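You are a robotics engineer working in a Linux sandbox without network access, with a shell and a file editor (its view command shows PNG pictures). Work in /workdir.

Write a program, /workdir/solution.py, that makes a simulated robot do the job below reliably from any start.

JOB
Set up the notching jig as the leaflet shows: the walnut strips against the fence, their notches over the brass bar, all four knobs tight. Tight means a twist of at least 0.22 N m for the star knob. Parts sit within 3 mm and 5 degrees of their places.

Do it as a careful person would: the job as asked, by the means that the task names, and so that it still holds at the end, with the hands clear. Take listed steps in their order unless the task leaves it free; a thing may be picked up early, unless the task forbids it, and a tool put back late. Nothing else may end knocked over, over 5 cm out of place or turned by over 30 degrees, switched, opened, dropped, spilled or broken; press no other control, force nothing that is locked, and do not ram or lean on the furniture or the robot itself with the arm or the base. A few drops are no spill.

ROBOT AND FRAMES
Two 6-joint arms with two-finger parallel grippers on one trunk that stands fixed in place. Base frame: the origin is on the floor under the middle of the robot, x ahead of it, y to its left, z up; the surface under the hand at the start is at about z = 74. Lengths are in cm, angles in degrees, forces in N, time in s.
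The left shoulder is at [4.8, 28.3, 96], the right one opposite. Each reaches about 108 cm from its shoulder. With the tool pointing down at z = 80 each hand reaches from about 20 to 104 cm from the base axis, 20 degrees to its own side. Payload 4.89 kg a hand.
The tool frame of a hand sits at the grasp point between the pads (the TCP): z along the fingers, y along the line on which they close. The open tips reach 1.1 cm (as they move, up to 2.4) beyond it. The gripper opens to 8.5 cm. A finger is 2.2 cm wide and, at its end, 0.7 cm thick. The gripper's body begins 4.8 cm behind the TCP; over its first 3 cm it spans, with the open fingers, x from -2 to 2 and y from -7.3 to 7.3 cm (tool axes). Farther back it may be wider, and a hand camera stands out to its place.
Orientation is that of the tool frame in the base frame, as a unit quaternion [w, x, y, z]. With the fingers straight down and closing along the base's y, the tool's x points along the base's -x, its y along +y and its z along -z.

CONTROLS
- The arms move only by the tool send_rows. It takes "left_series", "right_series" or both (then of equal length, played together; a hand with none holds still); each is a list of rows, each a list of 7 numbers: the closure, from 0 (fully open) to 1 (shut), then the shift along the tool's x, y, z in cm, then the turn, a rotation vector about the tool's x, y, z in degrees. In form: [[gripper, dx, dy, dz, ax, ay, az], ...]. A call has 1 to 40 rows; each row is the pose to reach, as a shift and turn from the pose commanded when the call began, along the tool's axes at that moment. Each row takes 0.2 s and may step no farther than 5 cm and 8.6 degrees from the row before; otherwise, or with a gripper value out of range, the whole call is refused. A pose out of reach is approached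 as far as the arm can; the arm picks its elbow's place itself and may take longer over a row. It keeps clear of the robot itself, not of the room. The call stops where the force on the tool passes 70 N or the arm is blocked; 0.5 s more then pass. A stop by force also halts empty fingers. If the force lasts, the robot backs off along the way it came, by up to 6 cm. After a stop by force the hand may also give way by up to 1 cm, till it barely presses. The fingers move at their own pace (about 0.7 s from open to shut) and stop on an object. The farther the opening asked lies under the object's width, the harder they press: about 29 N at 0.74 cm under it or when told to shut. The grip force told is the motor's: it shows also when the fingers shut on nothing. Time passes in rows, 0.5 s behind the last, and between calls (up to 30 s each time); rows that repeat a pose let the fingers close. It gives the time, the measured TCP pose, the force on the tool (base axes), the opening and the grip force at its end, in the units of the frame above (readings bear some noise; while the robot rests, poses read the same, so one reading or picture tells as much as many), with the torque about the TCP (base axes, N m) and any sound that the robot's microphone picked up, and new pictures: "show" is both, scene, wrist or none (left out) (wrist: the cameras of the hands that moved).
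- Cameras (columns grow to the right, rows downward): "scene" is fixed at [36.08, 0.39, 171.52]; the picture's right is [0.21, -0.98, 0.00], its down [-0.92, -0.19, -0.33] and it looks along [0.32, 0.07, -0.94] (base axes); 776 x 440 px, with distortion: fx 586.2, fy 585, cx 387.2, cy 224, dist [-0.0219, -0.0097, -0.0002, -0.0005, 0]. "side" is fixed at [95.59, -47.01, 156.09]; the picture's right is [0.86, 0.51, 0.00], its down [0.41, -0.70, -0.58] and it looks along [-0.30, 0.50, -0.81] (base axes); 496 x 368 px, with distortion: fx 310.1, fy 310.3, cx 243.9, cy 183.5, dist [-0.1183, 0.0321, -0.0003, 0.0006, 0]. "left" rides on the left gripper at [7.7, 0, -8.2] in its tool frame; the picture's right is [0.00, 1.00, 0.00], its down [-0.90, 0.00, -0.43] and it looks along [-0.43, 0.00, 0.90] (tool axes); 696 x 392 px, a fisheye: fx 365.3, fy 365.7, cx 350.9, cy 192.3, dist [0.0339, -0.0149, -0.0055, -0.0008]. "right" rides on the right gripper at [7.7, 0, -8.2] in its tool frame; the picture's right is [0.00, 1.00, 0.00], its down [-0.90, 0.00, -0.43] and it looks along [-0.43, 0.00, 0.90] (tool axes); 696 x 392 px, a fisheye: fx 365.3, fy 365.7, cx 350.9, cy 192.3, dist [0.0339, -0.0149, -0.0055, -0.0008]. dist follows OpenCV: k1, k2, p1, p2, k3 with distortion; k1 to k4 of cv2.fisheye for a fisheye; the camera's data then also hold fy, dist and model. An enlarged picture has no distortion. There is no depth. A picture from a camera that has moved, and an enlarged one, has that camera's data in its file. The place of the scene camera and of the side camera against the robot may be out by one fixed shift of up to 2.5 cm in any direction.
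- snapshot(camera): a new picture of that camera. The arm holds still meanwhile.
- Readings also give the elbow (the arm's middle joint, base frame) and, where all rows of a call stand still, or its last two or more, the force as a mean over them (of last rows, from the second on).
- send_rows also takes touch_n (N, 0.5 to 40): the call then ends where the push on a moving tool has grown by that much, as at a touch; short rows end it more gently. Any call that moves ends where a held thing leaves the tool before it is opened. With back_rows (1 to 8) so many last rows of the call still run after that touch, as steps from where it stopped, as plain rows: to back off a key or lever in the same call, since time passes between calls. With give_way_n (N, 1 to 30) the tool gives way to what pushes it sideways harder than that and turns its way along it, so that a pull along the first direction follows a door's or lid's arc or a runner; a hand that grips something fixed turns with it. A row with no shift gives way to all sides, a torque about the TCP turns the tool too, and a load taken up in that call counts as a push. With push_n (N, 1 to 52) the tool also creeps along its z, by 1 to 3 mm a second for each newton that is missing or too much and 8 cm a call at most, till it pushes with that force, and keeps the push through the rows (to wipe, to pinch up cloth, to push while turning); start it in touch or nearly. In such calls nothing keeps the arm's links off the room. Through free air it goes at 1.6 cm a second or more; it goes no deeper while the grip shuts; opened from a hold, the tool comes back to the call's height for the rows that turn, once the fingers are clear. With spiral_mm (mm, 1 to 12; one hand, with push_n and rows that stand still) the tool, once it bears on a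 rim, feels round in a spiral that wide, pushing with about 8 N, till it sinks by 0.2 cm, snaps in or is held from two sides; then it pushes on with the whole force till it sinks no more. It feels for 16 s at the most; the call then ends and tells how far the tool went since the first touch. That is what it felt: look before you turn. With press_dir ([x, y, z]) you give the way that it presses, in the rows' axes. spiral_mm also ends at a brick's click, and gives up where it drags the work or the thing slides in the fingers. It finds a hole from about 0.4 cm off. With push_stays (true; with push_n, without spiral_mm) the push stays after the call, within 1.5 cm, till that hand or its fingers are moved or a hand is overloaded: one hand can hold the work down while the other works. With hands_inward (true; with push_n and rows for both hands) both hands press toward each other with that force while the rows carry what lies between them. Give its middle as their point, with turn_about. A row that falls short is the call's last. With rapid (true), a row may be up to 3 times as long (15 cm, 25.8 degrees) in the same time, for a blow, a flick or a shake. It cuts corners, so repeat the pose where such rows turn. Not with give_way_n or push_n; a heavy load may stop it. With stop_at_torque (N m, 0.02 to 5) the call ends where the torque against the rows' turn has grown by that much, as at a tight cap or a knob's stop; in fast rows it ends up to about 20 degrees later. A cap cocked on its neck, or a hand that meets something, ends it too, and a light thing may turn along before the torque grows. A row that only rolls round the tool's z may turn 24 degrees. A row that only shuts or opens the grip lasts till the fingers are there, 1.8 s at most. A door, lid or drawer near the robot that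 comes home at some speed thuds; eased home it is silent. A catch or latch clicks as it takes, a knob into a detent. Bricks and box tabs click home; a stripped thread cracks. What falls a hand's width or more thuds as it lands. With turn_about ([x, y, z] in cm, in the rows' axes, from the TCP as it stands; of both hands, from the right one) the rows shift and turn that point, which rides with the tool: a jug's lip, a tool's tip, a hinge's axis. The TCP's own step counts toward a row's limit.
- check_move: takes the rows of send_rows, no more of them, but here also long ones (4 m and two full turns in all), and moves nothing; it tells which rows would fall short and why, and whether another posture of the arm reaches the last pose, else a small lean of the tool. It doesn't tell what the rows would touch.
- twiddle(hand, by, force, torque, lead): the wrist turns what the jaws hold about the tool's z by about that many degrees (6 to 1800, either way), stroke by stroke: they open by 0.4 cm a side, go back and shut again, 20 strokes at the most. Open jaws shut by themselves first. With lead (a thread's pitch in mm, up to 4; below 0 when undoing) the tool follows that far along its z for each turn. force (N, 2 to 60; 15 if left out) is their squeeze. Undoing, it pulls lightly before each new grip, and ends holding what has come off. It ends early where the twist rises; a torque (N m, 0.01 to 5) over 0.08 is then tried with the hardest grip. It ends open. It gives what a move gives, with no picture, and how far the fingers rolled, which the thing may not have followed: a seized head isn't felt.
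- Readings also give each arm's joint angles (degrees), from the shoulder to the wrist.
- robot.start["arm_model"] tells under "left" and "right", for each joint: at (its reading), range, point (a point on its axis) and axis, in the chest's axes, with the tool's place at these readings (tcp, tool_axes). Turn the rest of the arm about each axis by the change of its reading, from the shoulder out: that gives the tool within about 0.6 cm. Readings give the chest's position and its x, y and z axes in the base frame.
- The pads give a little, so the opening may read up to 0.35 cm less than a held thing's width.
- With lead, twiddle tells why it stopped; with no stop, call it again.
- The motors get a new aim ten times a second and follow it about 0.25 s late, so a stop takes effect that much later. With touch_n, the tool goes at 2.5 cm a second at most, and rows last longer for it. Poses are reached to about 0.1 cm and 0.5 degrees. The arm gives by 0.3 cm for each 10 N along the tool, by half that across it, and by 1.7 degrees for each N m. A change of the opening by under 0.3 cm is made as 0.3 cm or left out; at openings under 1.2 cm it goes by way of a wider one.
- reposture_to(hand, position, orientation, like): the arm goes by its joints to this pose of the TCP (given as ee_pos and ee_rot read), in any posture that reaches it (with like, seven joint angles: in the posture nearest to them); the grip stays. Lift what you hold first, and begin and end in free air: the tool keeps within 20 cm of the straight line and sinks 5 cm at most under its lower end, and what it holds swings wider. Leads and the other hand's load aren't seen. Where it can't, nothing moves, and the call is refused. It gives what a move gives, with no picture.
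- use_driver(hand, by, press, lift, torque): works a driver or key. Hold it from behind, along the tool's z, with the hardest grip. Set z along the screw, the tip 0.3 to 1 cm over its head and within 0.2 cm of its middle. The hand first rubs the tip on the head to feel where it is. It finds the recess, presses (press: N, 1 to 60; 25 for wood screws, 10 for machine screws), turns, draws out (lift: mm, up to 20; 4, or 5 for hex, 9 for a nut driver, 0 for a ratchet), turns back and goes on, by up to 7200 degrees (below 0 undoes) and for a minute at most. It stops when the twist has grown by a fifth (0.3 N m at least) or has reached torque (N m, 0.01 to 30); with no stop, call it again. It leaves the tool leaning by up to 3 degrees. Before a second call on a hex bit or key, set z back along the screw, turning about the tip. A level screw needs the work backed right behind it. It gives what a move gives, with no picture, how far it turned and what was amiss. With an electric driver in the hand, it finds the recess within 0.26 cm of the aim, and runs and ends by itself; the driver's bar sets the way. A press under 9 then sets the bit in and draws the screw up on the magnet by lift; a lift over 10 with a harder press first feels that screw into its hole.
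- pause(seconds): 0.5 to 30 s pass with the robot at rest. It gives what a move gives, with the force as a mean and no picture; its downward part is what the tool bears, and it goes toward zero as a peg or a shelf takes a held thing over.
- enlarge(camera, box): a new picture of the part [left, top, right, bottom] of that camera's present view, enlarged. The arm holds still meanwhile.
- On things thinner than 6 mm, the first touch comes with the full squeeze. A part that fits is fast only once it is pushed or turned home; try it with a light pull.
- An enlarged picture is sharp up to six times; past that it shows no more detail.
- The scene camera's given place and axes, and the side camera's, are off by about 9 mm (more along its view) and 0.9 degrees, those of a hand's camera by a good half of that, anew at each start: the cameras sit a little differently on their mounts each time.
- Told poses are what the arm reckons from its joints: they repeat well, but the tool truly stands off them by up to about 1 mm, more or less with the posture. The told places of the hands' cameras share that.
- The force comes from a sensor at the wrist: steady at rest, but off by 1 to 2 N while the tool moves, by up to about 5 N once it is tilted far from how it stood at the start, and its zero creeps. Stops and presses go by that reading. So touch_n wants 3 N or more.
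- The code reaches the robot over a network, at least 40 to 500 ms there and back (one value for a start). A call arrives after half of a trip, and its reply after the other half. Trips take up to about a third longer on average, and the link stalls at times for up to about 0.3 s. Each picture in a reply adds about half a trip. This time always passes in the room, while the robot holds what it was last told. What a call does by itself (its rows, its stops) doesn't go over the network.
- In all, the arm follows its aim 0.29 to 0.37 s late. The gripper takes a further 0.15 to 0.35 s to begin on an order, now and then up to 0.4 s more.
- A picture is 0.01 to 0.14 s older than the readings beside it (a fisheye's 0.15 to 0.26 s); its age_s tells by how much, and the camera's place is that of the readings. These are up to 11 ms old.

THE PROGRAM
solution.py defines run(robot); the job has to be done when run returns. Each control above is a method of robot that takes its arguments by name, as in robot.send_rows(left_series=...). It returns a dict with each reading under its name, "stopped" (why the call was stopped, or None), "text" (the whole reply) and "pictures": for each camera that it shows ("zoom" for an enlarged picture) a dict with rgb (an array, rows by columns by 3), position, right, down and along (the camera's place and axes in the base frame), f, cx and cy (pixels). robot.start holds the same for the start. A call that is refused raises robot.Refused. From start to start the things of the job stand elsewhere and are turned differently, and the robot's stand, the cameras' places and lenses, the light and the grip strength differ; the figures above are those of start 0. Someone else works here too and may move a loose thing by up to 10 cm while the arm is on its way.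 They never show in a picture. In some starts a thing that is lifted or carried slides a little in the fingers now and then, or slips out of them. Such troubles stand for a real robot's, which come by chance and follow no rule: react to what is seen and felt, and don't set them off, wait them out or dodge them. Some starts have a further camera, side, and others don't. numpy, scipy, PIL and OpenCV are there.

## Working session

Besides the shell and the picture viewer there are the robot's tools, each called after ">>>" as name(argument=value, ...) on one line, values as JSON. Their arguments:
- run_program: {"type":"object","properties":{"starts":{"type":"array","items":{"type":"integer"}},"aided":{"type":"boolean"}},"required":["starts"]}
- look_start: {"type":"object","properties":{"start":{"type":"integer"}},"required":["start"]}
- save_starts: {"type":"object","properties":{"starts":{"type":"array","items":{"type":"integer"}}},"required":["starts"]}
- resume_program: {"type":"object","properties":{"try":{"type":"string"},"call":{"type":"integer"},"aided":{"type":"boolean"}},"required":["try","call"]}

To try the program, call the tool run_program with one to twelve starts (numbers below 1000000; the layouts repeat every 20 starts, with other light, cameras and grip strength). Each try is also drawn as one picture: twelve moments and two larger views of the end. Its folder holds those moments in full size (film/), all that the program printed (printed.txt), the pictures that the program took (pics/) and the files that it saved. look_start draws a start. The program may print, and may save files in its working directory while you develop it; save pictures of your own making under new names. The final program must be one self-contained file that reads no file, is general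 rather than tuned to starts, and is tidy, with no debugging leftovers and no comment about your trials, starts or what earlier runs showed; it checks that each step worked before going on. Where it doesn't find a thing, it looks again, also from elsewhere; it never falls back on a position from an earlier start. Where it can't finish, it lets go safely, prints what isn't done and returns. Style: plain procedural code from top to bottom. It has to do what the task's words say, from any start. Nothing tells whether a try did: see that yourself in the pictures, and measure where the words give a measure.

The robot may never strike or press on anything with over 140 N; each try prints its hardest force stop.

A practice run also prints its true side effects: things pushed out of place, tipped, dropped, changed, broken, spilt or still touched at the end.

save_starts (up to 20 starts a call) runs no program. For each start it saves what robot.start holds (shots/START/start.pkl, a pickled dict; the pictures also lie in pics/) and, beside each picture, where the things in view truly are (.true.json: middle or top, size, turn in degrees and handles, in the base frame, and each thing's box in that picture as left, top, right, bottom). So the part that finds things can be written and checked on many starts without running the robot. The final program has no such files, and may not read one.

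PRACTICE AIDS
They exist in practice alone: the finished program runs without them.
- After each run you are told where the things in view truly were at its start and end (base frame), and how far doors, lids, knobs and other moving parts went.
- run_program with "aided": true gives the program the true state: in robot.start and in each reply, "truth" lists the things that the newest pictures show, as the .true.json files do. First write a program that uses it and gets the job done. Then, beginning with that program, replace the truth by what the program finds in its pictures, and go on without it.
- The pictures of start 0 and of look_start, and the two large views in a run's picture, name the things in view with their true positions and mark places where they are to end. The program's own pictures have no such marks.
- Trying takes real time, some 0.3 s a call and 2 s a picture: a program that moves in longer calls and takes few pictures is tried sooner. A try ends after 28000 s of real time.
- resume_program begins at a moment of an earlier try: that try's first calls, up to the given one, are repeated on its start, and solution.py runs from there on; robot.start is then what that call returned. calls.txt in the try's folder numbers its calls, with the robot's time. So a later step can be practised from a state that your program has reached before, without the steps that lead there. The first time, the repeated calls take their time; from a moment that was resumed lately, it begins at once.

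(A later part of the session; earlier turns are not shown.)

```bash
cd /workdir && cat src/b_see.py
```

```text
# ---------------------------------------------------------------- cameras

def make_view(camera, picture):
    """A picture with its camera's told pose (axes as columns) and, for a hand, the fingers that are in its way."""
    view = dict(picture, camera=camera, blocks=[])
    u, _, vt = np.linalg.svd(np.array([picture["right"], picture["down"], picture["along"]], float).T)
    view["told"] = np.array(picture["position"], float), u @ vt
    view["smooth"] = cv2.GaussianBlur(np.float32(picture["rgb"] * S["gain"][camera]), (0, 0), 0.8)
    if camera in HANDS:
        view["tool"] = tool(camera)
        view["blocks"] = finger_blocks(camera)
    return view


def finger_blocks(hand):
    """Boxes (pose, low corner, high corner) that hold the fingers and the gripper's body."""
    half, tip = gap(hand) / 2, tip_depth(gap(hand))
    boxes = [((-2.2, -7.5, -16), (2.2, 7.5, -4.6))]
    for sign in (1, -1):
        for low, high in (((-1.25, half - 0.03, -5), (1.25, half + 1.0, tip + 0.15)),
                          ((-1.5, half + 0.6, -5), (1.5, half + 2.4, tip - 1.8))):
            corners = np.array([low, high]) * (1, sign, 1)
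            boxes.append((corners.min(0), corners.max(0)))
    return [(tool(hand), np.array(low, float), np.array(high, float)) for low, high in boxes]


def camera_pose(view, correction=None):
    """The told pose, put right by a shift and turn on the mount (6 numbers) and a shift in the base frame."""
    if correction is None:
        correction = S["correction"][view["camera"]]
    position, rotation = chain(view["told"], (correction[:3], turn(correction[3:])))
    return position + S["camera shift"][view["camera"]], rotation


def project(view, points, correction=None):
    position, rotation = camera_pose(view, correction)
    local = (np.asarray(points, float) - position) @ rotation
    depth = np.maximum(local[..., 2], 1e-3)
    x, y = local[..., 0] / depth, local[..., 1] / depth
    k, r2 = view.get("dist"), x * x + y * y
    if k is not None and view["model"] == "fisheye":
        radius = np.sqrt(r2) + 1e-12
        angle = np.arctan(radius)
        scale = angle * np.polyval([*k[::-1], 1], angle ** 2) / radius
        x, y = x * scale, y * scale
    elif k is not None:
        scale = np.polyval([k[4], k[1], k[0], 1], np.minimum(r2, 1.2))
        x, y = (x * scale + 2 * k[2] * x * y + k[3] * (r2 + 2 * x * x),
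                y * scale + k[2] * (r2 + 2 * y * y) + 2 * k[3] * x * y)
    return np.stack([view["f"] * x + view["cx"], view.get("fy", view["f"]) * y + view["cy"]], -1)


def in_picture(view, pixels, margin=2):
    height, width = view["rgb"].shape[:2]
    return ((pixels > margin) & (pixels < (width - 1 - margin, height - 1 - margin))).all(-1)


def hidden(view, points, blocks=()):
    """Which points lie behind the fingers or behind other boxes."""
    eye = camera_pose(view)[0]
    behind = np.zeros(points.shape[:-1], bool)
    for (position, rotation), low, high in [*view["blocks"], *blocks]:
        origin, rays = (eye - position) @ rotation, (points - eye) @ rotation + 1e-9
        a, b = (low - origin) / rays, (high - origin) / rays
        enter, leave = np.minimum(a, b).max(-1), np.maximum(a, b).min(-1)
        behind |= (enter < leave) & (enter < 0.997) & (leave > 0)
    return behind


def colours_at(view, points, blocks=()):
    """The colours of those points that the view shows."""
    pixels = project(view, points)
    columns, rows = np.round(pixels[in_picture(view, pixels) & ~hidden(view, points, blocks)]).astype(int).T
    return view["smooth"][rows, columns]


def pixel_size(view, point):
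    return np.linalg.norm(point - camera_pose(view)[0]) / view["f"]


def snapshot(camera):
    return make_view(camera, call("snapshot", camera=camera)["pictures"][camera])


def close_up(hand, point, radius):
    """An enlarged picture of what lies within the radius of the point."""
    view = dict(S["lens"][hand], told=chain(tool(hand), S["mount"][hand]))
    height, width = view["rgb"].shape[:2]
    half = np.clip(radius / pixel_size(view, point), 60, height / 2 - 2)
    middle = np.clip(project(view, point), half, (width - half, height - half))
    box = [int(value) for value in (*(middle - half), *(middle + half))]
    return make_view(hand, call("enlarge", camera=hand, box=box)["pictures"]["zoom"])


def viewpoint(hand, point, distance, yaw=0.0, pitch=0.0, above=0.0):
    """The tool's pose at which the camera has the point so many degrees above its picture's middle."""
    rotation = pointing_down(yaw, pitch)
    seen = chain(S["mount"][hand], (distance * turn(above, 0, 0) @ UP, np.eye(3)))[0]
    return np.array(point, float) - rotation @ seen, rotation


# ---------------------------------------------------------------- shapes
# A shape is an array of samples of its edges: point, tangent and the normals of the two faces that meet there.

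def edge(start, end, normal_a, normal_b, spacing, least=3):
    start, end = np.array(start, float), np.array(end, float)
    count = max(least, int(np.linalg.norm(end - start) / spacing))
    return [(start + share * (end - start), unit(end - start), normal_a, normal_b)
            for share in (np.arange(count) + 1) / (count + 1)]


def outline(corners, z, spacing):
    """A closed line that is drawn on a level face."""
    return [sample for a, b in zip(corners, np.roll(corners, -1, 0))
            for sample in edge((*a, z), (*b, z), UP, UP, spacing)]


def rectangle(x0, x1, y0, y1):
    return np.array([(x0, y0), (x1, y0), (x1, y1), (x0, y1)], float)


def round_points(x, y, z, radius, count, ripple):
    """Points and tangents of a level circle; with a ripple, of a six-pointed star."""
    angles = (np.arange(count) + 0.5) * 2 * np.pi / count
    reach = radius + ripple * np.cos(6 * angles)
    points = np.stack([x + reach * np.cos(angles), y + reach * np.sin(angles), np.full(count, z)], 1)
    return points, unit(np.roll(points, -1, 0) - np.roll(points, 1, 0))


def ring(x, y, z, radius, count=16, ripple=0.0, normal=UP):
    """A round line that is drawn on a level face."""
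    return [(point, way, normal, normal) for point, way in zip(*round_points(x, y, z, radius, count, ripple))]


def drum(top, bottom, radius, count, ripple=0.0):
    """The edges of a round body that show only where they make its outline."""
    samples = []
    points, ways = round_points(0, 0, 0, radius, count, ripple)
    for point, way, next_way in zip(points, ways, np.roll(ways, -1, 0)):
        outward = np.cross(way, UP)
        samples += [(point + top * UP, way, outward, UP), (point + bottom * UP, way, outward, -UP)]
        samples += edge(point + bottom * UP, point + top * UP, outward, np.cross(next_way, UP), 0.3)
    return samples


def prism(profile, half_width, spacing):
    """The edges of an anticlockwise (x, z) profile that is drawn out along y."""
    corners = np.array([(x, 0, z) for x, z in profile], float)
    across, samples = np.array([0.0, 1.0, 0.0]), []
    normals = np.cross(across, unit(np.roll(corners, -1, 0) - corners))
    for i, corner in enumerate(corners):
        following = corners[(i + 1) % len(corners)]
        for side in (across, -across):
            samples += edge(corner + half_width * side, following + half_width * side, normals[i], side, spacing, 7)
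        samples += edge(corner - half_width * across, corner + half_width * across, normals[i - 1], normals[i],
                        min(spacing, half_width / 3))
    return samples


def block(half_length, half_width, height, spacing):
    return prism([(-half_length, -height), (half_length, -height), (half_length, 0), (-half_length, 0)],
                 half_width, spacing)


# Each thing has its origin on its top face, at its middle or its hole, and its length along x.
# The board alone is longer in y: its x runs from the hold-down studs toward the fence.
BOARD_HEIGHT = 2.0
STUD_TOP = 4.6
FENCE_STUDS = [(5.6, 11.2), (5.6, -11.2)]
ARM_STUDS = [(-2.0, 7.2), (-2.0, -7.2)]
SLOT = rectangle(-2.65, 3.45, -0.325, 0.325)
MARK = rectangle(-3.02, 8.0, -3.9, -3.3)
ARM_PROFILE = [(-4.2, -3.2), (-2.8, -3.2), (-2.8, -1.2), (5.2, -1.2), (5.2, -0.3), (4.7, 0), (-4.2, 0)]
STRIP_PROFILE = [(-10.8, -2), (-0.33, -2), (-0.33, -1), (0.33, -1), (0.33, -2), (10.8, -2), (10.8, 0), (-10.8, 0)]
SHAPES = {
    "board": outline(rectangle(-8, 8, -15.5, 15.5), 0, 1.0) + outline(SLOT, 0, 0.4) + outline(MARK, 0, 0.6),
    "fence": block(15, 2.1, 3.2, 0.8) + [sample for x in (-11.2, 11.2) for sample in ring(x, 0, 0, 0.45)],
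    "bar": prism(rectangle(-2.98, 2.98, -1.68, -0.025), 0.275, 0.25),
    "strip": prism(STRIP_PROFILE, 0.35, 0.5),
    "arm": prism(ARM_PROFILE, 1.2, 0.4) + ring(0, 0, 0, 0.45) + ring(0, 0, -1.2, 0.45, normal=-UP),
    "knob": (ring(0, 0, 0, 0.5, 24) + ring(0, 0, 0, 0.655, 48, 0.1) + ring(0, 0, -2.4, 0.44, 24, normal=-UP)
             + drum(-0.12, -1.3, 1.71, 72, 0.25) + drum(-1.55, -2.4, 1.04, 36)),
}
SHAPES = {kind: np.array(samples, float) for kind, samples in SHAPES.items()}
BOXES = {
    "board": [((-8, -15.5, -2), (8, 15.5, 0))],
    "fence": [((-15, -2.1, -3.2), (15, 2.1, 0))],
    "bar": [((-3, -0.3, -1.7), (3, 0.3, 0))],
    "strip": [((-10.8, -0.35, -2), (10.8, 0.35, 0))],
    "arm": [((-4.2, -1.2, -1.2), (4.7, 1.2, 0)), ((-4.2, -1.2, -3.2), (-2.8, 1.2, -1.2))],
    "knob": [((-1.1, -1.4, -1.5), (1.1, 1.4, 0)), ((-1.5, -0.55, -1.5), (1.5, 0.55, 0)),
             ((-0.7, -0.7, -2.4), (0.7, 0.7, -1.5))],
}
SYMMETRY = {"board": 360, "fence": 180, "bar": 180, "strip": 180, "arm": 360, "knob": 60}


def middle_of(kind, pose):
    low, high = BOXES[kind][0]
    return place_points(pose, (np.array(low) + high) / 2)


def bottom_of(kind, pose):
    """The height of the part's lowest point."""
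    return place_points(pose, SHAPES[kind][:, 0])[:, 2].min()


def blocks_of(kind, pose, grown=0.0):
    return [(pose, np.array(low) - grown, np.array(high) + grown) for low, high in BOXES[kind]]


def blocks_like(kind, grown):
    """The boxes of those parts of this kind that are already placed."""
    return [box for part in S["placed"] if part[0] == kind for box in blocks_of(*part, grown)]


def placed_blocks():
    return [box for kind, pose in [("board", S["board"])] + S["placed"] for box in blocks_of(kind, pose, -0.02)]


# ---------------------------------------------------------------- fitting shapes to pictures

def visible_samples(view, kind, pose, blocks):
    shape = SHAPES[kind]
    points = place_points(pose, shape[:, 0])
    sight = unit(camera_pose(view)[0] - points)
    facing = np.sort(np.einsum("nij,nj->ni", shape[:, 2:] @ pose[1].T, sight), axis=1)
    sharp = (shape[:, 2] == shape[:, 3]).all(1) | (kind != "knob")
    shown = (sharp & (facing[:, 0] > 0.2)) | ((facing[:, 0] < 0) & (facing[:, 1] > 0))
    shown &= in_picture(view, project(view, points), 5)
    return shape[shown & ~hidden(view, points, [*blocks, *blocks_of(kind, pose, -0.04)])]


def find_edges(view, pose, samples, reach):
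    """For each sample: the nearby edge in the picture, the normal it was sought along, and its contrast."""
    points = place_points(pose, samples[:, 0])
    pixels = project(view, points)
    along = unit(project(view, points + 0.02 * samples[:, 1] @ pose[1].T) - pixels)
    normals = along[:, ::-1] * (-1, 1)
    steps = np.arange(-reach - 1.5, reach + 1.51, 0.5)
    profile = 0
    for slide in (-1.5, 0, 1.5):
        grid = ((pixels + slide * along)[:, None] + steps[:, None] * normals[:, None]).astype(np.float32)
        profile += cv2.remap(view["smooth"], grid, None, cv2.INTER_LINEAR, borderMode=cv2.BORDER_REPLICATE) / 3
    slope, steps = np.linalg.norm(profile[:, 4:] - profile[:, :-4], axis=2), steps[2:-2]
    before, middle, after = slope[:, :-2], slope[:, 1:-1], slope[:, 2:]
    peaks = middle * ((middle >= after) & (middle > before))
    best = np.arange(len(pixels)), np.argmax(np.sqrt(peaks) * np.exp(-0.5 * (steps[1:-1] / reach) ** 2), axis=1)
    fine = 0.5 * (before[best] - after[best]) / np.minimum(before[best] - 2 * middle[best] + after[best], -1e-6)
    offsets = steps[1:-1][best[1]] + 0.5 * np.clip(fine, -1, 1)
    return pixels + offsets[:, None] * normals, normals, peaks[best]


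def fit_numbers(kind, views, model, spread, reaches, blocks=()):
    """Finds the numbers, each near zero within its spread, at which model(numbers) -> (pose, camera correction)
    lays the shape on the pictures' edges. Gives them with the share of the visible samples that lie on an edge."""
    spread, numbers, share = np.array(spread, float), np.zeros(len(spread)), 0.0
    for reach in reaches:
        pose, correction = model(numbers)
        matches, shown = [], 0
        for view in views:
            if correction is not None:
                S["correction"][view["camera"]] = correction
            samples = visible_samples(view, kind, pose, blocks)
            if len(samples):
                size = pixel_size(view, place_points(pose, samples[:, 0].mean(0)))
                pixels = max(2.5, reach / size)
                found, normals, contrast = find_edges(view, pose, samples, pixels)
                good = contrast > 5
                matches.append((view, samples[good, 0], found[good], normals[good], max(0.6, pixels / 4),
                                max(1.2, 0.06 / size)))
                shown += len(samples)
        if sum(len(match[1]) for match in matches) < 10:
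            return numbers, 0.0

        def misses(values):
            at, fix = model(values)
            return np.concatenate([((project(view, place_points(at, points), fix) - found) * normals).sum(1)
                                   for view, points, found, normals, _, _ in matches])

        scale, near = (np.concatenate([np.full(len(match[1]), match[i]) for match in matches]) for i in (4, 5))
        miss = misses(numbers)
        slopes = np.stack([(misses(numbers + 1e-3 * axis) - miss) / 1e-3 for axis in np.eye(len(spread))], 1)
        change = np.zeros(len(spread))
        for _ in range(8):
            weights = 0.25 / (scale ** 2 + (miss + slopes @ change) ** 2)
            change = -np.linalg.solve(slopes.T @ (weights[:, None] * slopes) + np.diag(spread ** -2),
                                      slopes.T @ (weights * miss) + numbers / spread ** 2)
        numbers = numbers + change
        share = np.sum(np.abs(miss + slopes @ change) < near) / shown
    return numbers, share


def fit(kind, pose, views, spread, reaches=(0.5, 0.3, 0.15, 0.08, 0.05), blocks=(), axes=None):
    """The pose near the given one that fits the pictures, and how well it does (0 to 1).
    The spread tells how far it may be off: three shifts and three turns along the axes (those of the base)."""
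    axes = np.eye(3) if axes is None else axes

    def model(numbers):
        return (pose[0] + axes @ numbers[:3], turn(axes @ numbers[3:]) @ pose[1]), None

    numbers, share = fit_numbers(kind, views, model, spread, reaches, blocks)
    return model(numbers)[0], share


def best_fit(kind, guesses, views, spread, enough=2.0, **options):
    """The best of the fits that start from the guesses; stops at one that is good enough."""
    best = guesses[0], 0.0
    for guess in guesses:
        best = max(best, fit(kind, guess, views, spread, **options), key=lambda result: result[1])
        if best[1] >= enough:
            break
    return best
```

```bash
cd /workdir && cat src/c_find.py
```

```text
# ---------------------------------------------------------------- searching pictures

CELL = {"board": 0.3, "fence": 0.2, "bar": 0.1, "strip": 0.12, "arm": 0.15, "knob": 0.12}


def plan_view(view, middle, size, cell):
    """A level square round the middle as seen from straight above: its points, their shades, and which are seen."""
    steps = np.arange(-size, size, cell)
    points = middle + np.stack(np.meshgrid(steps, steps, [0.0], indexing="ij"), -1)[:, :, 0]
    pixels = project(view, points)
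    colours = cv2.remap(view["smooth"], pixels.astype(np.float32), None, cv2.INTER_LINEAR,
                        borderMode=cv2.BORDER_REPLICATE)
    return points, np.log(colours + 15), in_picture(view, pixels) & ~hidden(view, points)


def edge_maps(shades, seen):
    """For edges that run in each of 18 directions: how clearly one passes through each cell."""
    gx, gy = np.gradient(cv2.GaussianBlur(shades, (0, 0), 0.7), axis=(0, 1))
    xx, xy, yy = ((a * b).sum(-1) for a, b in ((gx, gx), (gx, gy), (gy, gy)))
    strength = np.sqrt(xx + yy) + 1e-6
    clear = seen * np.minimum(strength / 0.08, 1) * (strength / cv2.dilate(strength, np.ones((5, 5)))) ** 0.7
    return [(clear * ((xx * s * s - 2 * xy * s * c + yy * c * c) / strength ** 2) ** 6).astype(np.float32)
            for c, s in ((np.cos(angle), np.sin(angle)) for angle in np.radians(np.arange(0, 180, 10)))]


def ramp(values, low, high):
    return np.clip((values - low) / (high - low), 0, 1)


def material(kind, shades):
    """How much each colour looks like the stuff that this kind of thing is made of."""
    red, green, blue = np.moveaxis(shades, -1, 0)
    if kind == "board":
        return np.ones_like(red)
    if kind == "knob":
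        tint = np.maximum(np.abs(2 * green - red - blue - 0.05) / 0.12, np.abs(red - blue - 0.07) / 0.25)
        return ramp(tint, 1.7, 0.7) * ramp(np.exp(green), 160, 125)
    if kind == "strip":
        return ramp(red - green, 0.02, 0.08) * ramp(red + blue - 2 * green, -0.14, -0.06)
    warm = ramp(red - green, -0.08, -0.02)
    if kind == "bar":
        yellow, glaring = ramp(green - blue, 0.42, 0.58), ramp(np.exp(green), 205, 235)
        return warm * (0.4 + 0.6 * np.maximum(yellow, glaring))
    return warm


def spine_of(kind):
    """Points along the part's middle; for the knob, round its hole."""
    if kind == "knob":
        return round_points(0, 0, -0.7, 1.1, 16, 0)[0]
    low, high = np.array(BOXES[kind][0])
    return np.linspace(0.95 * low, 0.95 * high, 16) * (1, 0, 0) + (0, 0, (low[2] + high[2]) / 2)


def search(kind, view, middle, size, count=6, rest=np.eye(3)):
    """The poses that agree best with the picture, with their scores. The part is turned as the rest says,
    and the lowest point of its shape is at the middle's height."""
    shape = SHAPES[kind] @ rest.T
    samples = shape[shape[:, 2:, 2].max(1) > 0.8]
    samples = samples[np.linspace(0, len(samples) - 1, min(70, len(samples))).astype(int)]
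    centre = (samples[:, 0].min(0) + samples[:, 0].max(0)) / 2
    centre[2] = np.median(samples[:, 0, 2])
    samples[:, 0] -= centre
    spine = spine_of(kind) @ rest.T - centre
    lengthwise = np.abs(samples[:, 1, 0]) > 0.7
    side = np.where(lengthwise, samples[:, 0, 1], samples[:, 0, 0]) > 0
    groups = [(samples[(lengthwise == long) & (side == which)], 0.3 if long else 0.2)
              for long in (True, False) for which in (True, False)]
    radius, cell = np.linalg.norm(samples[:, 0], axis=1).max(), CELL[kind]
    margin = int(radius / cell) + 2
    top = middle + (centre[2] - shape[:, 0, 2].min()) * UP
    points, shades, seen = plan_view(view, top, size + margin * cell, cell)
    maps, stuff, inner = edge_maps(shades, seen), material(kind, shades), len(points) - 2 * margin

    def shifted(cells, offset):
        i, j = np.round(offset[:2] / cell).astype(int) + margin
        return cells[i:i + inner, j:j + inner]

    best, yaws = np.zeros((2, inner, inner), np.float32)
    for yaw in np.arange(0, SYMMETRY[kind], min(5, np.degrees(1.5 * cell / radius))):
        score = sum(shifted(stuff, point) for point in spine @ turn_z(yaw).T) / len(spine)
        for group, weight in groups:
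            score *= (sum(shifted(maps[round(np.degrees(np.arctan2(way[1], way[0])) / 10) % 18], point)
                          for point, way in group[:, :2] @ turn_z(yaw).T) / len(group)) ** weight
        yaws[score > best] = yaw
        best = np.maximum(best, score)
    found = []
    for _ in range(count):
        i, j = np.unravel_index(np.argmax(best), best.shape)
        found.append((float(best[i, j]), chain(level(points[i + margin, j + margin], yaws[i, j]), (-centre, rest))))
        reach = 0.5 * radius * turn_z(yaws[i, j])[1::-1, 0] / cell
        cv2.line(best, np.int32((j, i) - reach), np.int32((j, i) + reach), 0, int(2.4 / cell))
    return found


def dark_spots(view, middle, size, count=6):
    """Where the picture shows a dark patch as big as a knob, as (score, point)."""
    cell = CELL["knob"]
    points, shades, seen = plan_view(view, middle, size + 3, cell)
    darker = cv2.medianBlur(np.uint8(40 * shades[..., 1]), int(4 / cell) * 2 + 1) / 40 - shades[..., 1]
    dark = np.float32(seen * material("knob", shades) * ramp(darker, -0.3, -0.1) * np.clip(0.7 + darker, 0.7, 1))
    reach = cell * np.hypot(*np.mgrid[-26:27, -26:27])
    body, round_it = (cv2.filter2D(dark, -1, part / part.sum()) for part in (reach < 1.5, abs(reach - 2.7) < 0.4))
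    best, found = body * (1 - round_it) ** 2, []
    for _ in range(count):
        i, j = np.unravel_index(np.argmax(best), best.shape)
        found.append((float(best[i, j]), points[i, j]))
        cv2.circle(best, (int(j), int(i)), int(2.6 / cell), 0, -1)
    return found


def looks_like(kind, views, pose, blocks=()):
    """How much of the part, were it at this pose, shows the right stuff in the pictures (0 to 1).
    What lies in front of a placed part of its kind tells nothing."""
    low, high = np.array(BOXES[kind][0]) + np.array([[0.15], [-0.15]])
    inside = np.stack(np.meshgrid(*map(np.linspace, low, high, (12, 2, 4))), -1).reshape(-1, 3)
    points = place_points(pose, spine_of(kind) if kind == "knob" else inside)
    if kind == "bar":
        points = points[points[:, 2] > points[:, 2].max() - 0.15] + 0.15 * UP
    colours = []
    for view in views:
        telling = ~hidden(dict(view, blocks=[]), 2 * points - camera_pose(view)[0], blocks_like(kind, 0.1))
        colours.extend(colours_at(view, points[telling], blocks))
    return material(kind, np.log(np.add(colours, 15))).mean() if colours else 0.0


# ---------------------------------------------------------------- finding the board

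LYING = (0.5, 0.5, 0.01, 0.02, 0.02, 2)
BOARD_COLOUR = np.array([1.14, 1.0, 0.745])


def board_in(view, middle, size):
    """The board in a picture whose camera is only roughly placed, or None."""
    guesses = [(position, rotation @ turn_z(yaw)) for _, (position, rotation) in search("board", view, middle, size, 4)
               for yaw in (0, 180)]
    (position, rotation), share = best_fit("board", guesses, [view], (2, 2, 2, 0.5, 0.5, 3), 0.93,
                                           reaches=(0.9, 0.7, 0.5, 0.3, 0.2, 0.15))
    print("board_in", np.round(share, 2))  #dev
    return level((*position[:2], middle[2]), heading(rotation)) if share > 0.88 else None


def find_board():
    """Finds the board roughly: in the first pictures, else by looking over the table with a hand."""
    middle = np.array([68.0, 0.0, S["table"] + BOARD_HEIGHT])
    for camera, picture in S["robot"].start["pictures"].items():
        S["board"] = board_in(make_view(camera, picture), middle, 30)
        if S["board"]:
            return
    park("left")
    for spot in middle + np.array([(0, 0, 0), (-8, -20, 0), (-8, 20, 0), (-20, 0, 0)]):
        move("right", viewpoint("right", spot, 42, 0, 5), rest=2)
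        S["board"] = board_in(snapshot("right"), spot, 25)
        if S["board"]:
            return
    raise Failed("the board is nowhere to be seen")


def balance_colours(hand, views):
    """Takes the colour cast out of the hand's camera, going by the board in the view where it glares least."""
    points = place_points(S["board"], [(x, y, 0) for x in range(-7, 8) for y in range(-14, 15)])
    colour = min((np.median(colours_at(view, points), axis=0) for view in views), key=sum)
    S["gain"][hand] = S["gain"][hand] * BOARD_COLOUR * colour[1] / colour


def calibrate(hand):
    """Looks at the board from several sides to learn how the camera sits on this hand, and where the board is."""
    park(OTHER[hand])
    views = []
    for aside, yaw, pitch, distance in ((0, 0, 15, 34), (12, 0, -5, 22), (0, 0, -20, 24), (0, 50, 10, 26),
                                        (0, 100, -5, 21), (-12, 0, -5, 22), (0, -100, -5, 21), (0, -50, 10, 26)):
        point = on_board(0, aside * SIDE[hand], 0)[0]
        move(hand, viewpoint(hand, point, distance, yaw * SIDE[hand], pitch), rest=2)
        views.append(close_up(hand, point, 20))
        if len(views) == 1:
            S["board"] = board_in(views[0], point, 14) or S["board"]
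    terms = np.vstack([np.hstack([view["tool"][1], np.eye(3)]) for view in views])
    offsets = np.concatenate([view["told"][0] - view["tool"][0] for view in views])
    mount, drift = np.split(np.linalg.lstsq(terms, offsets, rcond=None)[0], 2)
    S["mount"][hand] = mount, S["mount"][hand][1]
    S["camera shift"][hand] = -drift
    board = S["board"]

    def model(numbers):
        return (board[0] + numbers[:3], turn_z(numbers[3]) @ board[1]), numbers[4:]

    numbers, share = fit_numbers("board", views, model, (1, 1, 1, 2, 1, 1, 1, 1, 1, 1),
                                 (1.2, 1.0, 0.7, 0.4, 0.25, 0.12, 0.08, 0.05))
    if share < 0.8:
        S["correction"][hand] = np.zeros(6)
        raise Failed("the %s camera does not make out the board" % hand)
    S["board"], S["correction"][hand] = model(numbers)
    balance_colours(hand, views)
    report("calibrated", "board", S["board"], share, views[0], extra=S["gain"][hand])  #dev
    return S["board"][0]


def get_bearings():
    """Finds the board, and makes both hands and their cameras agree on where it is."""
    find_board()
    difference = -calibrate("right") + calibrate("left")
    if np.linalg.norm(difference) < 0.25:
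        S["shift"]["right"] = S["shift"]["right"] + difference
        S["camera shift"]["right"] = S["camera shift"]["right"] + difference
    S["table"] = S["board"][0][2] - BOARD_HEIGHT


def set_board(board):
    change = chain(board, inverse(S["board"]))
    S["placed"] = [(kind, chain(change, pose)) for kind, pose in S["placed"]]
    S["board"] = board


def look_at_board(hand, load=()):
    """Measures the board from above; gives the picture. The load is what the hand holds: (kind, pose in the hand)."""
    for distance in (31, 42, 36):
        middle = S["board"][0]
        travel(hand, viewpoint(hand, middle, distance, 0, 0, 9), middle[2] + 11, rest=2)
        view = close_up(hand, middle, 20) if distance == 31 else snapshot(hand)
        if load:
            view["blocks"] += blocks_of(load[0], chain(tool(hand), load[1]), 0.4)
        before, best = S["board"], (S["board"], 0.0)
        for guess in [before] + [pose for _, pose in search("board", view, middle, 14, 3)]:
            set_board(guess)
            best = max(best, fit("board", guess, [view], LYING, blocks=placed_blocks()), key=lambda result: result[1])
            if best[1] > 0.85:
                break
        set_board(best[0] if best[1] > 0.7 else before)
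        report("board", "board", best[0], best[1], view, before, placed_blocks())  #dev
        if best[1] > 0.7:
            return view
    raise Failed("the board is not to be made out")


# ---------------------------------------------------------------- finding loose parts

# How a part may rest, as (roll about its length, slope toward +x): the right way up, and fallen over.
STANDING = {"fence": [(0, 0)], "bar": [(0, 0)], "strip": [(0, 0)], "arm": [(0, 14), (0, 0)], "knob": [(0, 0)]}
FALLEN = {"fence": [(90, 0)], "bar": [(90, 0), (30, 0), (-30, 0)], "strip": [(90, 0), (28, 0), (-28, 0), (180, 0)],
          "arm": [(90, 0), (-90, 0), (180, 0)], "knob": [(54, 0), (90, 0), (135, 0), (180, 0)]}
# How high above the table it may rest: on it, in a holder, on a holder or on other parts; and on the board or the jig.
SUPPORTS = {False: (0, 0.65, 1.15, 2.0, 2.65), True: (0, 2.0, 2.65, 4.0, 5.2)}
LEAST_SCORE = {"fence": 0.45, "bar": 0.28, "strip": 0.28, "arm": 0.42, "knob": 0.45}
RADIUS = {"fence": 17.0, "bar": 5.0, "strip": 13.0, "arm": 7.0, "knob": 3.5}
# Where to look, in the board's frame: first round it, then farther out and on it.
NEAR_SPOTS = [(0, 26), (-20, 26), (-16, 0), (-12, -26), (10, -28)]
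FAR_SPOTS = [(8, 30), (-10, 38), (-24, 14), (0, 0), (-24, -14), (-20, -38), (0, -38), (18, -32)]


def overview(hand, spot):
    travel(hand, viewpoint(hand, spot, 32, 0, 10 if spot[0] < 80 else 0, 5), S["table"] + 13, opening=FULL_GAP, rest=2)
    return snapshot(hand)


def rest_turn(roll, slope):
    return turn(0, slope, 0) @ turn(roll, 0, 0)


def may_lie_at(kind, view, point):
    """Whether what shows here may be a loose part: not a placed one, not in the leaflet, not on the next bench."""
    x, y, _ = from_board(point)
    placed = hidden(dict(view, blocks=[]), point[None], blocks_like(kind, 0.3))[0]
    return abs(y) < 50 and not (x > 12 and -14 < y < 26) and not placed


def candidates(kind, view, spot, size, rests):
    """Likely poses of loose parts of this kind, best first, as (score, pose)."""
    floor = np.array([spot[0], spot[1], S["table"] + (BOARD_HEIGHT if over_board(spot) else 0.35)])
    if kind == "knob":
        found = [(score, level(point + 0.75 * UP)) for score, point in dark_spots(view, floor + UP, size)]
    else:
        found = [result for rest in rests for result in search(kind, view, floor, size, 6, rest_turn(*rest))]
    return [(score, pose) for score, pose in sorted(found, key=lambda result: -result[0])
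            if score > LEAST_SCORE[kind] and may_lie_at(kind, view, middle_of(kind, pose))]


def survey(spots, rests):
    """Looks over the table and notes where parts seem to lie; rests tells for each kind how they may."""
    for x, y in spots:
        spot = on_board(x, y, 0)[0]
        view = overview(hand_for(spot), spot)
        for kind in rests:
            S["seen"][kind] += [(score, middle_of(kind, pose))
                                for score, pose in candidates(kind, view, spot + (3, 0, 0), 19, rests[kind])]
    for kind in rests:
        distinct = []
        for score, point in sorted(S["seen"][kind], key=lambda sighting: -sighting[0]):
            if all(np.linalg.norm((point - other)[:2]) > 2.5 for _, other in distinct):
                distinct.append((score, point))
        S["seen"][kind] = distinct[:6]
        print("seen", kind, [(round(a, 2), b[:2].round().tolist()) for a, b in S["seen"][kind]])  #dev


def resting_poses(kind, pose, view):
    """The ways in which a part may rest so that it shows in the view about as at this pose."""
    eye, middle = camera_pose(view)[0], middle_of(kind, pose)
    rotations = [pose[1], turn_z(180) @ pose[1]] if kind in ("strip", "arm") else [pose[1]]
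    if kind == "knob":
        rotations = [turn_z(yaw) @ rest_turn(*rest) for rest in STANDING[kind] + FALLEN[kind]
                     for yaw in (range(0, 360, 30) if rest[0] % 180 else (0, 20, 40))]
    poses = []
    for support in SUPPORTS[over_board(middle)]:
        for rotation in rotations:
            inner = middle_of(kind, (np.zeros(3), rotation))
            height = S["table"] + support + inner[2] - bottom_of(kind, (np.zeros(3), rotation))
            poses.append((eye + (middle - eye) * (height - eye[2]) / (middle[2] - eye[2]) - inner, rotation))
    return poses


def is_free(kind, pose):
    """Whether a part at this pose is neither in the table nor in a part that is placed."""
    inside = [np.all((low < local) & (local < high)) for part in S["placed"]
              for frame, low, high in blocks_of(*part, -0.1)
              for local in [place_points(inverse(frame), middle_of(kind, pose))]]
    return bottom_of(kind, pose) > S["table"] - 0.45 and not any(inside)


def fit_resting(kind, pose, views, rough=False):
    """As fit, for a loose part: its foot may be hidden in a holder, and it must show the right stuff."""
    holder = (level((0, 0, bottom_of(kind, pose))), np.array([-200, -200, -5]), np.array([200, 200, 0.55]))
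    sunk = kind in ("bar", "strip") and lean(pose[1]) < 12 and holder[0][0][2] > S["table"] + 0.3
    blocks = placed_blocks() + [holder] * bool(sunk)
    if rough:
        pose, share = fit(kind, pose, views, (0.5, 0.5, 0.01, 0.3, 0.3, 5), (0.5, 0.3, 0.15), blocks)
    else:
        pose, share = fit(kind, pose, views, (0.3, 0.3, 0.1, 1, 1, 3), (0.15, 0.1, 0.08, 0.05), blocks)
    return pose, share * looks_like(kind, views, pose, blocks) * is_free(kind, pose)


def neighbours(kind, pose):
    """Poses that are easily mistaken for this one."""
    along, middle = pose[1][:, 0], middle_of(kind, pose)
    shifts = [x * along for x in (-1.4, -0.7, 0.7, 1.4)]
    shifts += [y * np.cross(UP, along) + z * UP for y in (-1.2, -0.6, 0, 0.6, 1.2) for z in (-0.6, 0, 0.6)]
    rolls = {sign * roll for roll, _ in STANDING[kind] + FALLEN[kind] for sign in (1, -1)}
    turns = [turn(roll - roll_of(pose), 0, 0) for roll in sorted(rolls)]
    turns += [turn(slope * np.cross(UP, along) @ pose[1]) for slope in (-14, -7, 7, 14)]
    if kind == "knob":
        turns = [turn(25, 0, 0), turn(-25, 0, 0), turn(0, 25, 0), turn(0, -25, 0), turn_z(30)]
    return ([(pose[0] + shift, pose[1]) for shift in shifts]
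            + [(middle - middle_of(kind, (np.zeros(3), pose[1] @ each)), pose[1] @ each) for each in turns])


def troubles_at(point, radius):
    """How often a part that lay here could not be picked up."""
    return sum(np.linalg.norm((point - other)[:2]) < radius for other in S["awkward"])


def best_rest(kind, guesses, views):
    """The pose that fits the pictures best, from any of the guesses or near the best of them, and how well it does."""
    def merit(result):
        pose, share = result
        if troubles_at(middle_of(kind, pose), 0.5):
            share = min(share, 0.6 + 0.1 * share)
        return share - 0.06 * (abs(roll_of(pose)) > 10)

    best = guesses[0], 0.0
    for _ in range(3):
        rough = sorted((fit_resting(kind, guess, views, True) for guess in guesses), key=merit)
        best = max([best] + [fit_resting(kind, pose, views) for pose, _ in rough[-6:]], key=merit)
        guesses = neighbours(kind, best[0])
    return best


def side_views(hand, kind, point):
    """Close pictures of a part at this point, from two sides."""
    views = []
    for yaw in away_from_leaflet(point) + np.array([-50, 50]):
        goal = viewpoint(hand, point, 16 + 0.7 * RADIUS[kind], yaw, 0, 5)
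        venture(hand, goal, opening=4.7 if kind == "knob" else FULL_GAP)
        views.append(close_up(hand, point, RADIUS[kind] + 1))
    return views


def examine(hand, kind, guesses, view):
    """Looks at a place from two more sides; gives (hand, the part's pose, the pictures), or None if none is there."""
    views = [view] + side_views(hand, kind, middle_of(kind, guesses[0]))
    pose, share = best_rest(kind, guesses, views)
    report("look", kind, pose, share, views[-1], extra=(looks_like(kind, views, pose), roll_of(pose)))  #dev
    return (hand, pose, views) if share > (0.4 if kind == "knob" else 0.55) else None


def places_to_look(kind):
    """Where such parts were seen; then where a new look round the table shows some."""
    for spots in ([], NEAR_SPOTS, FAR_SPOTS):
        survey(spots, {kind: STANDING[kind] + FALLEN[kind]})
        while S["seen"][kind]:
            yield S["seen"][kind].pop(0)[1]


def appeal(kind, score, pose, spot):
    """Parts that have fallen on the board come first; then those that stand, are near it and gave no trouble."""
    point = middle_of(kind, pose)
    bonus = 0.4 * (over_board(spot) and over_board(point)) + 0.1 * (pose[1][2, 2] > 0.95)
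    return min(score, 0.6) + bonus - 0.005 * np.linalg.norm(point - S["board"][0]) - 0.2 * troubles_at(point, 1.0)


def locate(kind):
    """Finds a loose part of this kind; gives the hand that is over it, its pose and the pictures of it."""
    rejected = []
    for spot in places_to_look(kind):
        hand = hand_for(spot)
        for _ in range(3):
            view = overview(hand, spot)
            options = candidates(kind, view, spot, 13, STANDING[kind] + FALLEN[kind])
            poses = [pose for _, pose in sorted(options, key=lambda option: -appeal(kind, *option, spot))
                     if all(np.linalg.norm((middle_of(kind, pose) - other)[:2]) > 1 for other in rejected)]
            if not poses:
                break
            point = middle_of(kind, poses[0])
            alike = [pose for pose in poses if np.linalg.norm((middle_of(kind, pose) - point)[:2]) < 2][:5]
            found = examine(hand, kind, [rest for pose in alike for rest in resting_poses(kind, pose, view)], view)
            if found:
                S["seen"][kind] = [(score, other) for score, other in [(0.5, spot)] + S["seen"][kind]
                                   if np.linalg.norm((other - middle_of(kind, found[1]))[:2]) > 2]
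                return found
            rejected.append(point)
    raise Failed("no loose %s is to be seen" % kind)
```

```bash
cd /workdir && cat src/d_pick.py
```

```text
# ---------------------------------------------------------------- picking up

# Width and height of each part where it is gripped, and how far the fingers reach down its sides.
SECTION = {"fence": (4.2, 3.2), "bar": (0.6, 1.7), "strip": (0.7, 2.0), "arm": (2.4, 1.2), "knob": (3.5, 2.4)}
GRIP_DEPTH = {"fence": 2.5, "bar": 0.72, "strip": 1.15, "arm": 1.15, "knob": 1.4}
# Where along a part it may be gripped; and where, if it is to be passed on, by the giving and the taking hand.
GRIP_OFFSETS = {"fence": (0, -2.5, 2.5), "bar": (0, -1.4, 1.4), "strip": (-4,), "arm": (0, -1.3, 1.3), "knob": (0,)}
PASS_OFFSETS = {"fence": (2.5, -2.5), "bar": (1.8, -1.8), "strip": (2.5, -2.5), "arm": (3.0, -0.8)}
KNOB_TIPS = 3.9
SLACK = 1.2
# The board's front edge stays free, and serves as a level place to set things down on.
CLEAR_SPOT = (-5.6, 0, 0)


def quarter_turns(kind, pose):
    """By how many quarter turns the part has fallen over."""
    return int(pose[1][2, 2] < 0.9) if kind == "knob" else int(np.round(roll_of(pose) / 90))


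def section(kind, quarters):
    if kind == "knob" and quarters:
        return KNOB_TIPS, KNOB_TIPS
    return SECTION[kind][::-1] if quarters % 2 else SECTION[kind]


def top_face(kind, pose, quarters):
    """The frame of the face that is on top after so many quarter turns of the part."""
    middle = chain(pose, (-SECTION[kind][1] / 2 * UP, turn(-90 * quarters, 0, 0)))
    return chain(middle, level(section(kind, quarters)[1] / 2 * UP))


def grip_pose(kind, pose, offset=0.0, quarters=0, yaw=0.0):
    width, height = section(kind, quarters)
    above = tip_depth(width) - min(GRIP_DEPTH[kind], height + 0.2)
    return chain(top_face(kind, pose, quarters), (np.array([offset, 0, above]), turn_z(yaw) @ FINGERS_DOWN))


def backed_off(grip, distance):
    return grip[0] - distance * grip[1][:, 2], grip[1]


def squared(kind, pose):
    """The pose that a part which leans sideways comes to as the fingers shut on it."""
    quarters = quarter_turns(kind, pose)
    foot = place_points(top_face(kind, pose, quarters), -section(kind, quarters)[1] * UP)
    back = turn((90 * quarters - roll_of(pose)) * pose[1][:, 0])
    return foot + back @ (pose[0] - foot), back @ pose[1]


def standing_grips(kind, pose):
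    for yaw in range(0, 360, SYMMETRY[kind]):
        named = squared(kind, (pose[0], pose[1] @ turn_z(yaw)))
        for offset in GRIP_OFFSETS[kind]:
            yield named, grip_pose(kind, named, offset)


def passing_grips(hand, kind, pose):
    """Grips on a fallen part that leave its top, or else a side, turned toward the other hand."""
    named = squared(kind, pose)
    for offset in PASS_OFFSETS[kind][:1 if kind == "arm" else 2]:
        for yaw in (0, 180):
            grip = grip_pose(kind, named, offset, quarter_turns(kind, pose), yaw)
            if SIDE[hand] * named[1][:, 2] @ grip[1][:, 1] < 0.5:
                yield named, grip


def tilting_grips(pose):
    """Grips on the tips of a fallen knob from which tilting the hand, camera upward, brings its top up."""
    axis, tips = pose[1][:, 2], middle_of("knob", pose)
    tips[2] = max(tips[2] - 0.8, bottom_of("knob", pose) + 0.45)
    yaws = [np.degrees(np.arctan2(-axis[1], -axis[0]))] if axis[2] > -0.95 else heading(pose[1]) + np.arange(30, 360, 60)
    for yaw in yaws:
        yield pose, backed_off((tips, pointing_down(yaw, -15)), tip_depth(KNOB_TIPS))


def clutter(view, points, blocks=()):
    """What share of the points shows something else than the bare table."""
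    around = plan_view(view, points.mean(0), 8, 0.2)[1]
    bare = np.percentile(around[..., 0] - around[..., 1], 15)
    shades = np.log(colours_at(view, points, blocks) + 15)
    return ramp(shades[:, 0] - shades[:, 1] - bare, 0.05, 0.12).mean() if len(shades) else 0.0


def finger_room(grip, opening):
    """Points in the room that the open finger tips need."""
    room = [(x, side * (opening / 2 + y), 0) for x in np.linspace(-1.4, 1.4, 7)
            for y in np.linspace(0, 1.5, 5) for side in (1, -1)]
    return place_points(backed_off(grip, 0.5 - tip_depth(opening)), room)


def grips(hand, kind, pose, view, opening):
    """The ways to grip the part, the easiest first, as (the tool's pose, the part's pose in the hand)."""
    if not quarter_turns(kind, pose):
        ways = standing_grips(kind, pose)
    else:
        ways = tilting_grips(pose) if kind == "knob" else passing_grips(hand, kind, pose)
    middle, options = wrist_middle(hand, pose[0]), []
    for named, grip in ways:
        held = chain(inverse(grip), named)
        swing = wrap(heading(grip[1]) - middle)
        grip = grip[0], turn_z(np.clip(swing, -171, 171) - swing) @ grip[1]
        awry = abs(swing - away_from_leaflet(pose[0]))
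        crowded = clutter(view, finger_room(grip, opening))
        options.append((crowded + abs(held[0][0]) / 25 + awry / 1000 + (awry > 100), grip, held))
    return [option[1:] for option in sorted(options, key=lambda option: option[0])]


def holds(hand, width):
    return abs(gap(hand) - width) < 0.1 * width + 0.2


def way_out(kind, pose, view):
    """The level shift that takes a hemmed-in part along a free path to where it has room, or None."""
    middle = middle_of(kind, pose)
    if over_board(middle):
        shift = (on_board(*CLEAR_SPOT)[0] - middle) * (1, 1, 0)
        return unit(shift) * min(6, np.linalg.norm(shift))
    foot = place_points(pose, SHAPES[kind][:, 0]) * (1, 1, 0) + (S["table"] + 0.5) * UP
    itself, options = blocks_of(kind, pose, 0.3), []
    along = unit(pose[1][:, 0] * (1, 1, 0))
    for shift in [distance * turn_z(yaw) @ along for distance in (4, 7) for yaw in range(0, 360, 30)]:
        path = clutter(view, np.vstack([foot + share * shift for share in np.linspace(0.2, 1, 5)]), itself)
        room = clutter(view, np.vstack([foot + shift + step for step in round_points(0, 0, 0, 2, 8, 0)[0]]), itself)
        if path < 0.5:
            options.append((2 * path + room + 0.01 * np.linalg.norm(shift), shift))
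    return min(options, key=lambda option: option[0])[1] if options else None


def drag_clear(hand, kind, pose, view):
    """Sets the shut fingers on top of a part that is hemmed in, and draws it into the open."""
    shift = way_out(kind, pose, view)
    if shift is None:
        return
    top = np.append(middle_of(kind, pose)[:2], place_points(pose, SHAPES[kind][:, 0])[:, 2].max())
    touching = backed_off((top, pointing_down(heading(tool(hand)[1]))), tip_depth(0))
    move(hand, raised(touching, 3), opening=0, rest=4)
    if move(hand, raised(touching, -1.2), step=0.4, touch_n=3):
        press(hand, 4)
        nudge(hand, shift, step=0.4, touch_n=12)
        S["last seen"] = S["last seen"] + shift
    nudge(hand, 5 * UP)


def take(hand, kind, pose, views):
    """Shuts the fingers on the part; gives its pose in the hand."""
    width, height = section(kind, quarter_turns(kind, pose))
    skew = 0 if kind == "knob" else abs(wrap(roll_of(pose), 90))
    opening = width + SLACK + 2 * height * np.sin(np.radians(skew))
    S["last seen"] = middle_of(kind, pose)
    for grip, held in grips(hand, kind, pose, views[0], opening)[:3]:
        above = backed_off(grip, GRIP_DEPTH[kind] + 3)
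        if not venture(hand, raised(above, max(0, S["table"] + 11 - above[0][2])), above, opening=opening):
            continue
        view = close_up(hand, middle_of(kind, pose) if RADIUS[kind] < 10 else grip[0], RADIUS[kind] + 1)
        share = fit_resting(kind, pose, [view])[1]
        report("still", kind, pose, share, view)  #dev
        if share < 0.25:
            raise Failed("the %s is no longer where it was seen" % kind)
        if feel_way(hand, grip, min(0.8, GRIP_DEPTH[kind] - 0.25, height - 0.05), step=0.4, touch_n=4):
            break
        move(hand, above)
    else:
        S["awkward"].append(S["last seen"])
        drag_clear(hand, kind, pose, views[0])
        raise Failed("there is no room for the fingers round the %s" % kind)
    if np.linalg.norm(grip[0] - tool(hand)[0]) > 0.2:
        move(hand, backed_off(tool(hand), 0.1))
    set_fingers(hand, 0)
    if not holds(hand, width):
        S["awkward"].append(S["last seen"])
        raise Failed("the fingers missed the %s" % kind)
    S["held"] = hand, tool(hand)
    return held[0] + (grip[0] - tool(hand)[0]) @ grip[1][:, 2] * UP, held[1]


def lift(hand, kind, distance):
    """Draws the part up; lets go of it if it hangs on to something heavier."""
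    nudge(hand, 0.35 * UP, rest=1)
    start = tool(hand)
    if move(hand, raised(start, distance), step=0.5, touch_n=6):
        move(hand, raised(start, -0.3), step=0.3, touch_n=15)
        S["held"] = None
        S["awkward"].append(S["last seen"])
        raise Failed("the %s does not come free" % kind)


def let_go(hand, slack=SLACK):
    set_fingers(hand, min(FULL_GAP, gap(hand) + slack))
    if S["held"] and S["held"][0] == hand:
        S["held"] = None
    clear = backed_off(tool(hand), 4)
    move(hand, clear, raised(clear, max(0, S["table"] + 12 - clear[0][2])), step=2)


def put_down():
    """Sets the held part down at the place that was noted for it, and lets go."""
    hand, place = S["held"]
    travel(hand, raised(place, 1.2), S["table"] + 13, step=2.5)
    move(hand, raised(place, -0.5), step=0.3, touch_n=4)
    let_go(hand)


def free_hands():
    """Puts down what is still held, opens the fingers and lifts both hands clear."""
    if S["held"] and gap(S["held"][0]) < 0.3:
        S["last seen"], S["held"] = np.append(tool(S["held"][0])[0][:2], S["table"] + 1), None
    for hand in HANDS:
        if tool(hand)[0][2] < S["table"] + 16 and not (S["held"] and S["held"][0] == hand):
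            let_go(hand)
            park(hand)
    if S["held"]:
        put_down()


# ---------------------------------------------------------------- setting a fallen part upright

def note_place(hand, kind, held, rotation):
    """Notes the tool's pose, turned like this, at which the held part rests on the board's front edge."""
    part = chain((np.zeros(3), rotation), held)
    middle = middle_of(kind, part)
    S["last seen"] = on_board(*CLEAR_SPOT)[0]
    S["held"] = hand, (S["last seen"] - (middle[0], middle[1], bottom_of(kind, part)), rotation)


def pass_over(giver, kind, held):
    """Passes the part to the other hand, which takes it a quarter turn nearer to upright."""
    taker = OTHER[giver]
    leaning = {hand: turn(-45 * SIDE[hand], 0, 0) @ FINGERS_DOWN for hand in HANDS}
    middle = middle_of(kind, chain((np.zeros(3), leaning[giver]), held))
    travel(giver, (on_board(-13, 0, 8)[0] - middle, leaning[giver]), S["table"] + 13, step=2.5, rest=2)
    part = chain(tool(giver), held)
    offset = PASS_OFFSETS[kind][int(chain(inverse(part), tool(giver))[0][0] > 0)]
    quarters, grip = max(((quarters, grip_pose(kind, part, offset, quarters, yaw))
                          for quarters in range(4) for yaw in (0, 180)),
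                         key=lambda option: np.sum(option[1][1] * leaning[taker]))
    width = section(kind, quarters)[0]
    travel(taker, backed_off(grip, 7), S["table"] + 16, opening=width + 2 * SLACK)
    if move(taker, grip, step=0.5, touch_n=5) and np.linalg.norm(tool(taker)[0] - grip[0]) > 0.4:
        raise Failed("the %s hand does not get round the %s" % (taker, kind))
    set_fingers(taker, 0)
    if not holds(taker, width):
        raise Failed("the %s hand missed the %s" % (taker, kind))
    note_place(taker, kind, chain(inverse(grip), part), pointing_down(heading(S["board"][1]) - 90 * SIDE[taker]))
    let_go(giver)
    park(giver)


def pick_up(kind, found):
    """Lifts the part that was found, or else any such part, after setting it upright if it has fallen over.
    Gives the hand and the part's pose in it."""
    for _ in range(5):
        hand, pose, views = found or locate(kind)
        held = take(hand, kind, pose, views)
        lift(hand, kind, 1.7)
        if not quarter_turns(kind, pose):
            return hand, held
        if kind == "knob":
            tilt = min(np.degrees(np.arccos(max(pose[1][2, 2], -1))), 70)
            note_place(hand, kind, held, pointing_down(-168 * SIDE[hand], tilt - 15))
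        else:
            pass_over(hand, kind, held)
        put_down()
        S["seen"][kind].insert(0, (1.0, S["last seen"]))
        found = None
    raise Failed("the %s does not stay upright" % kind)
```

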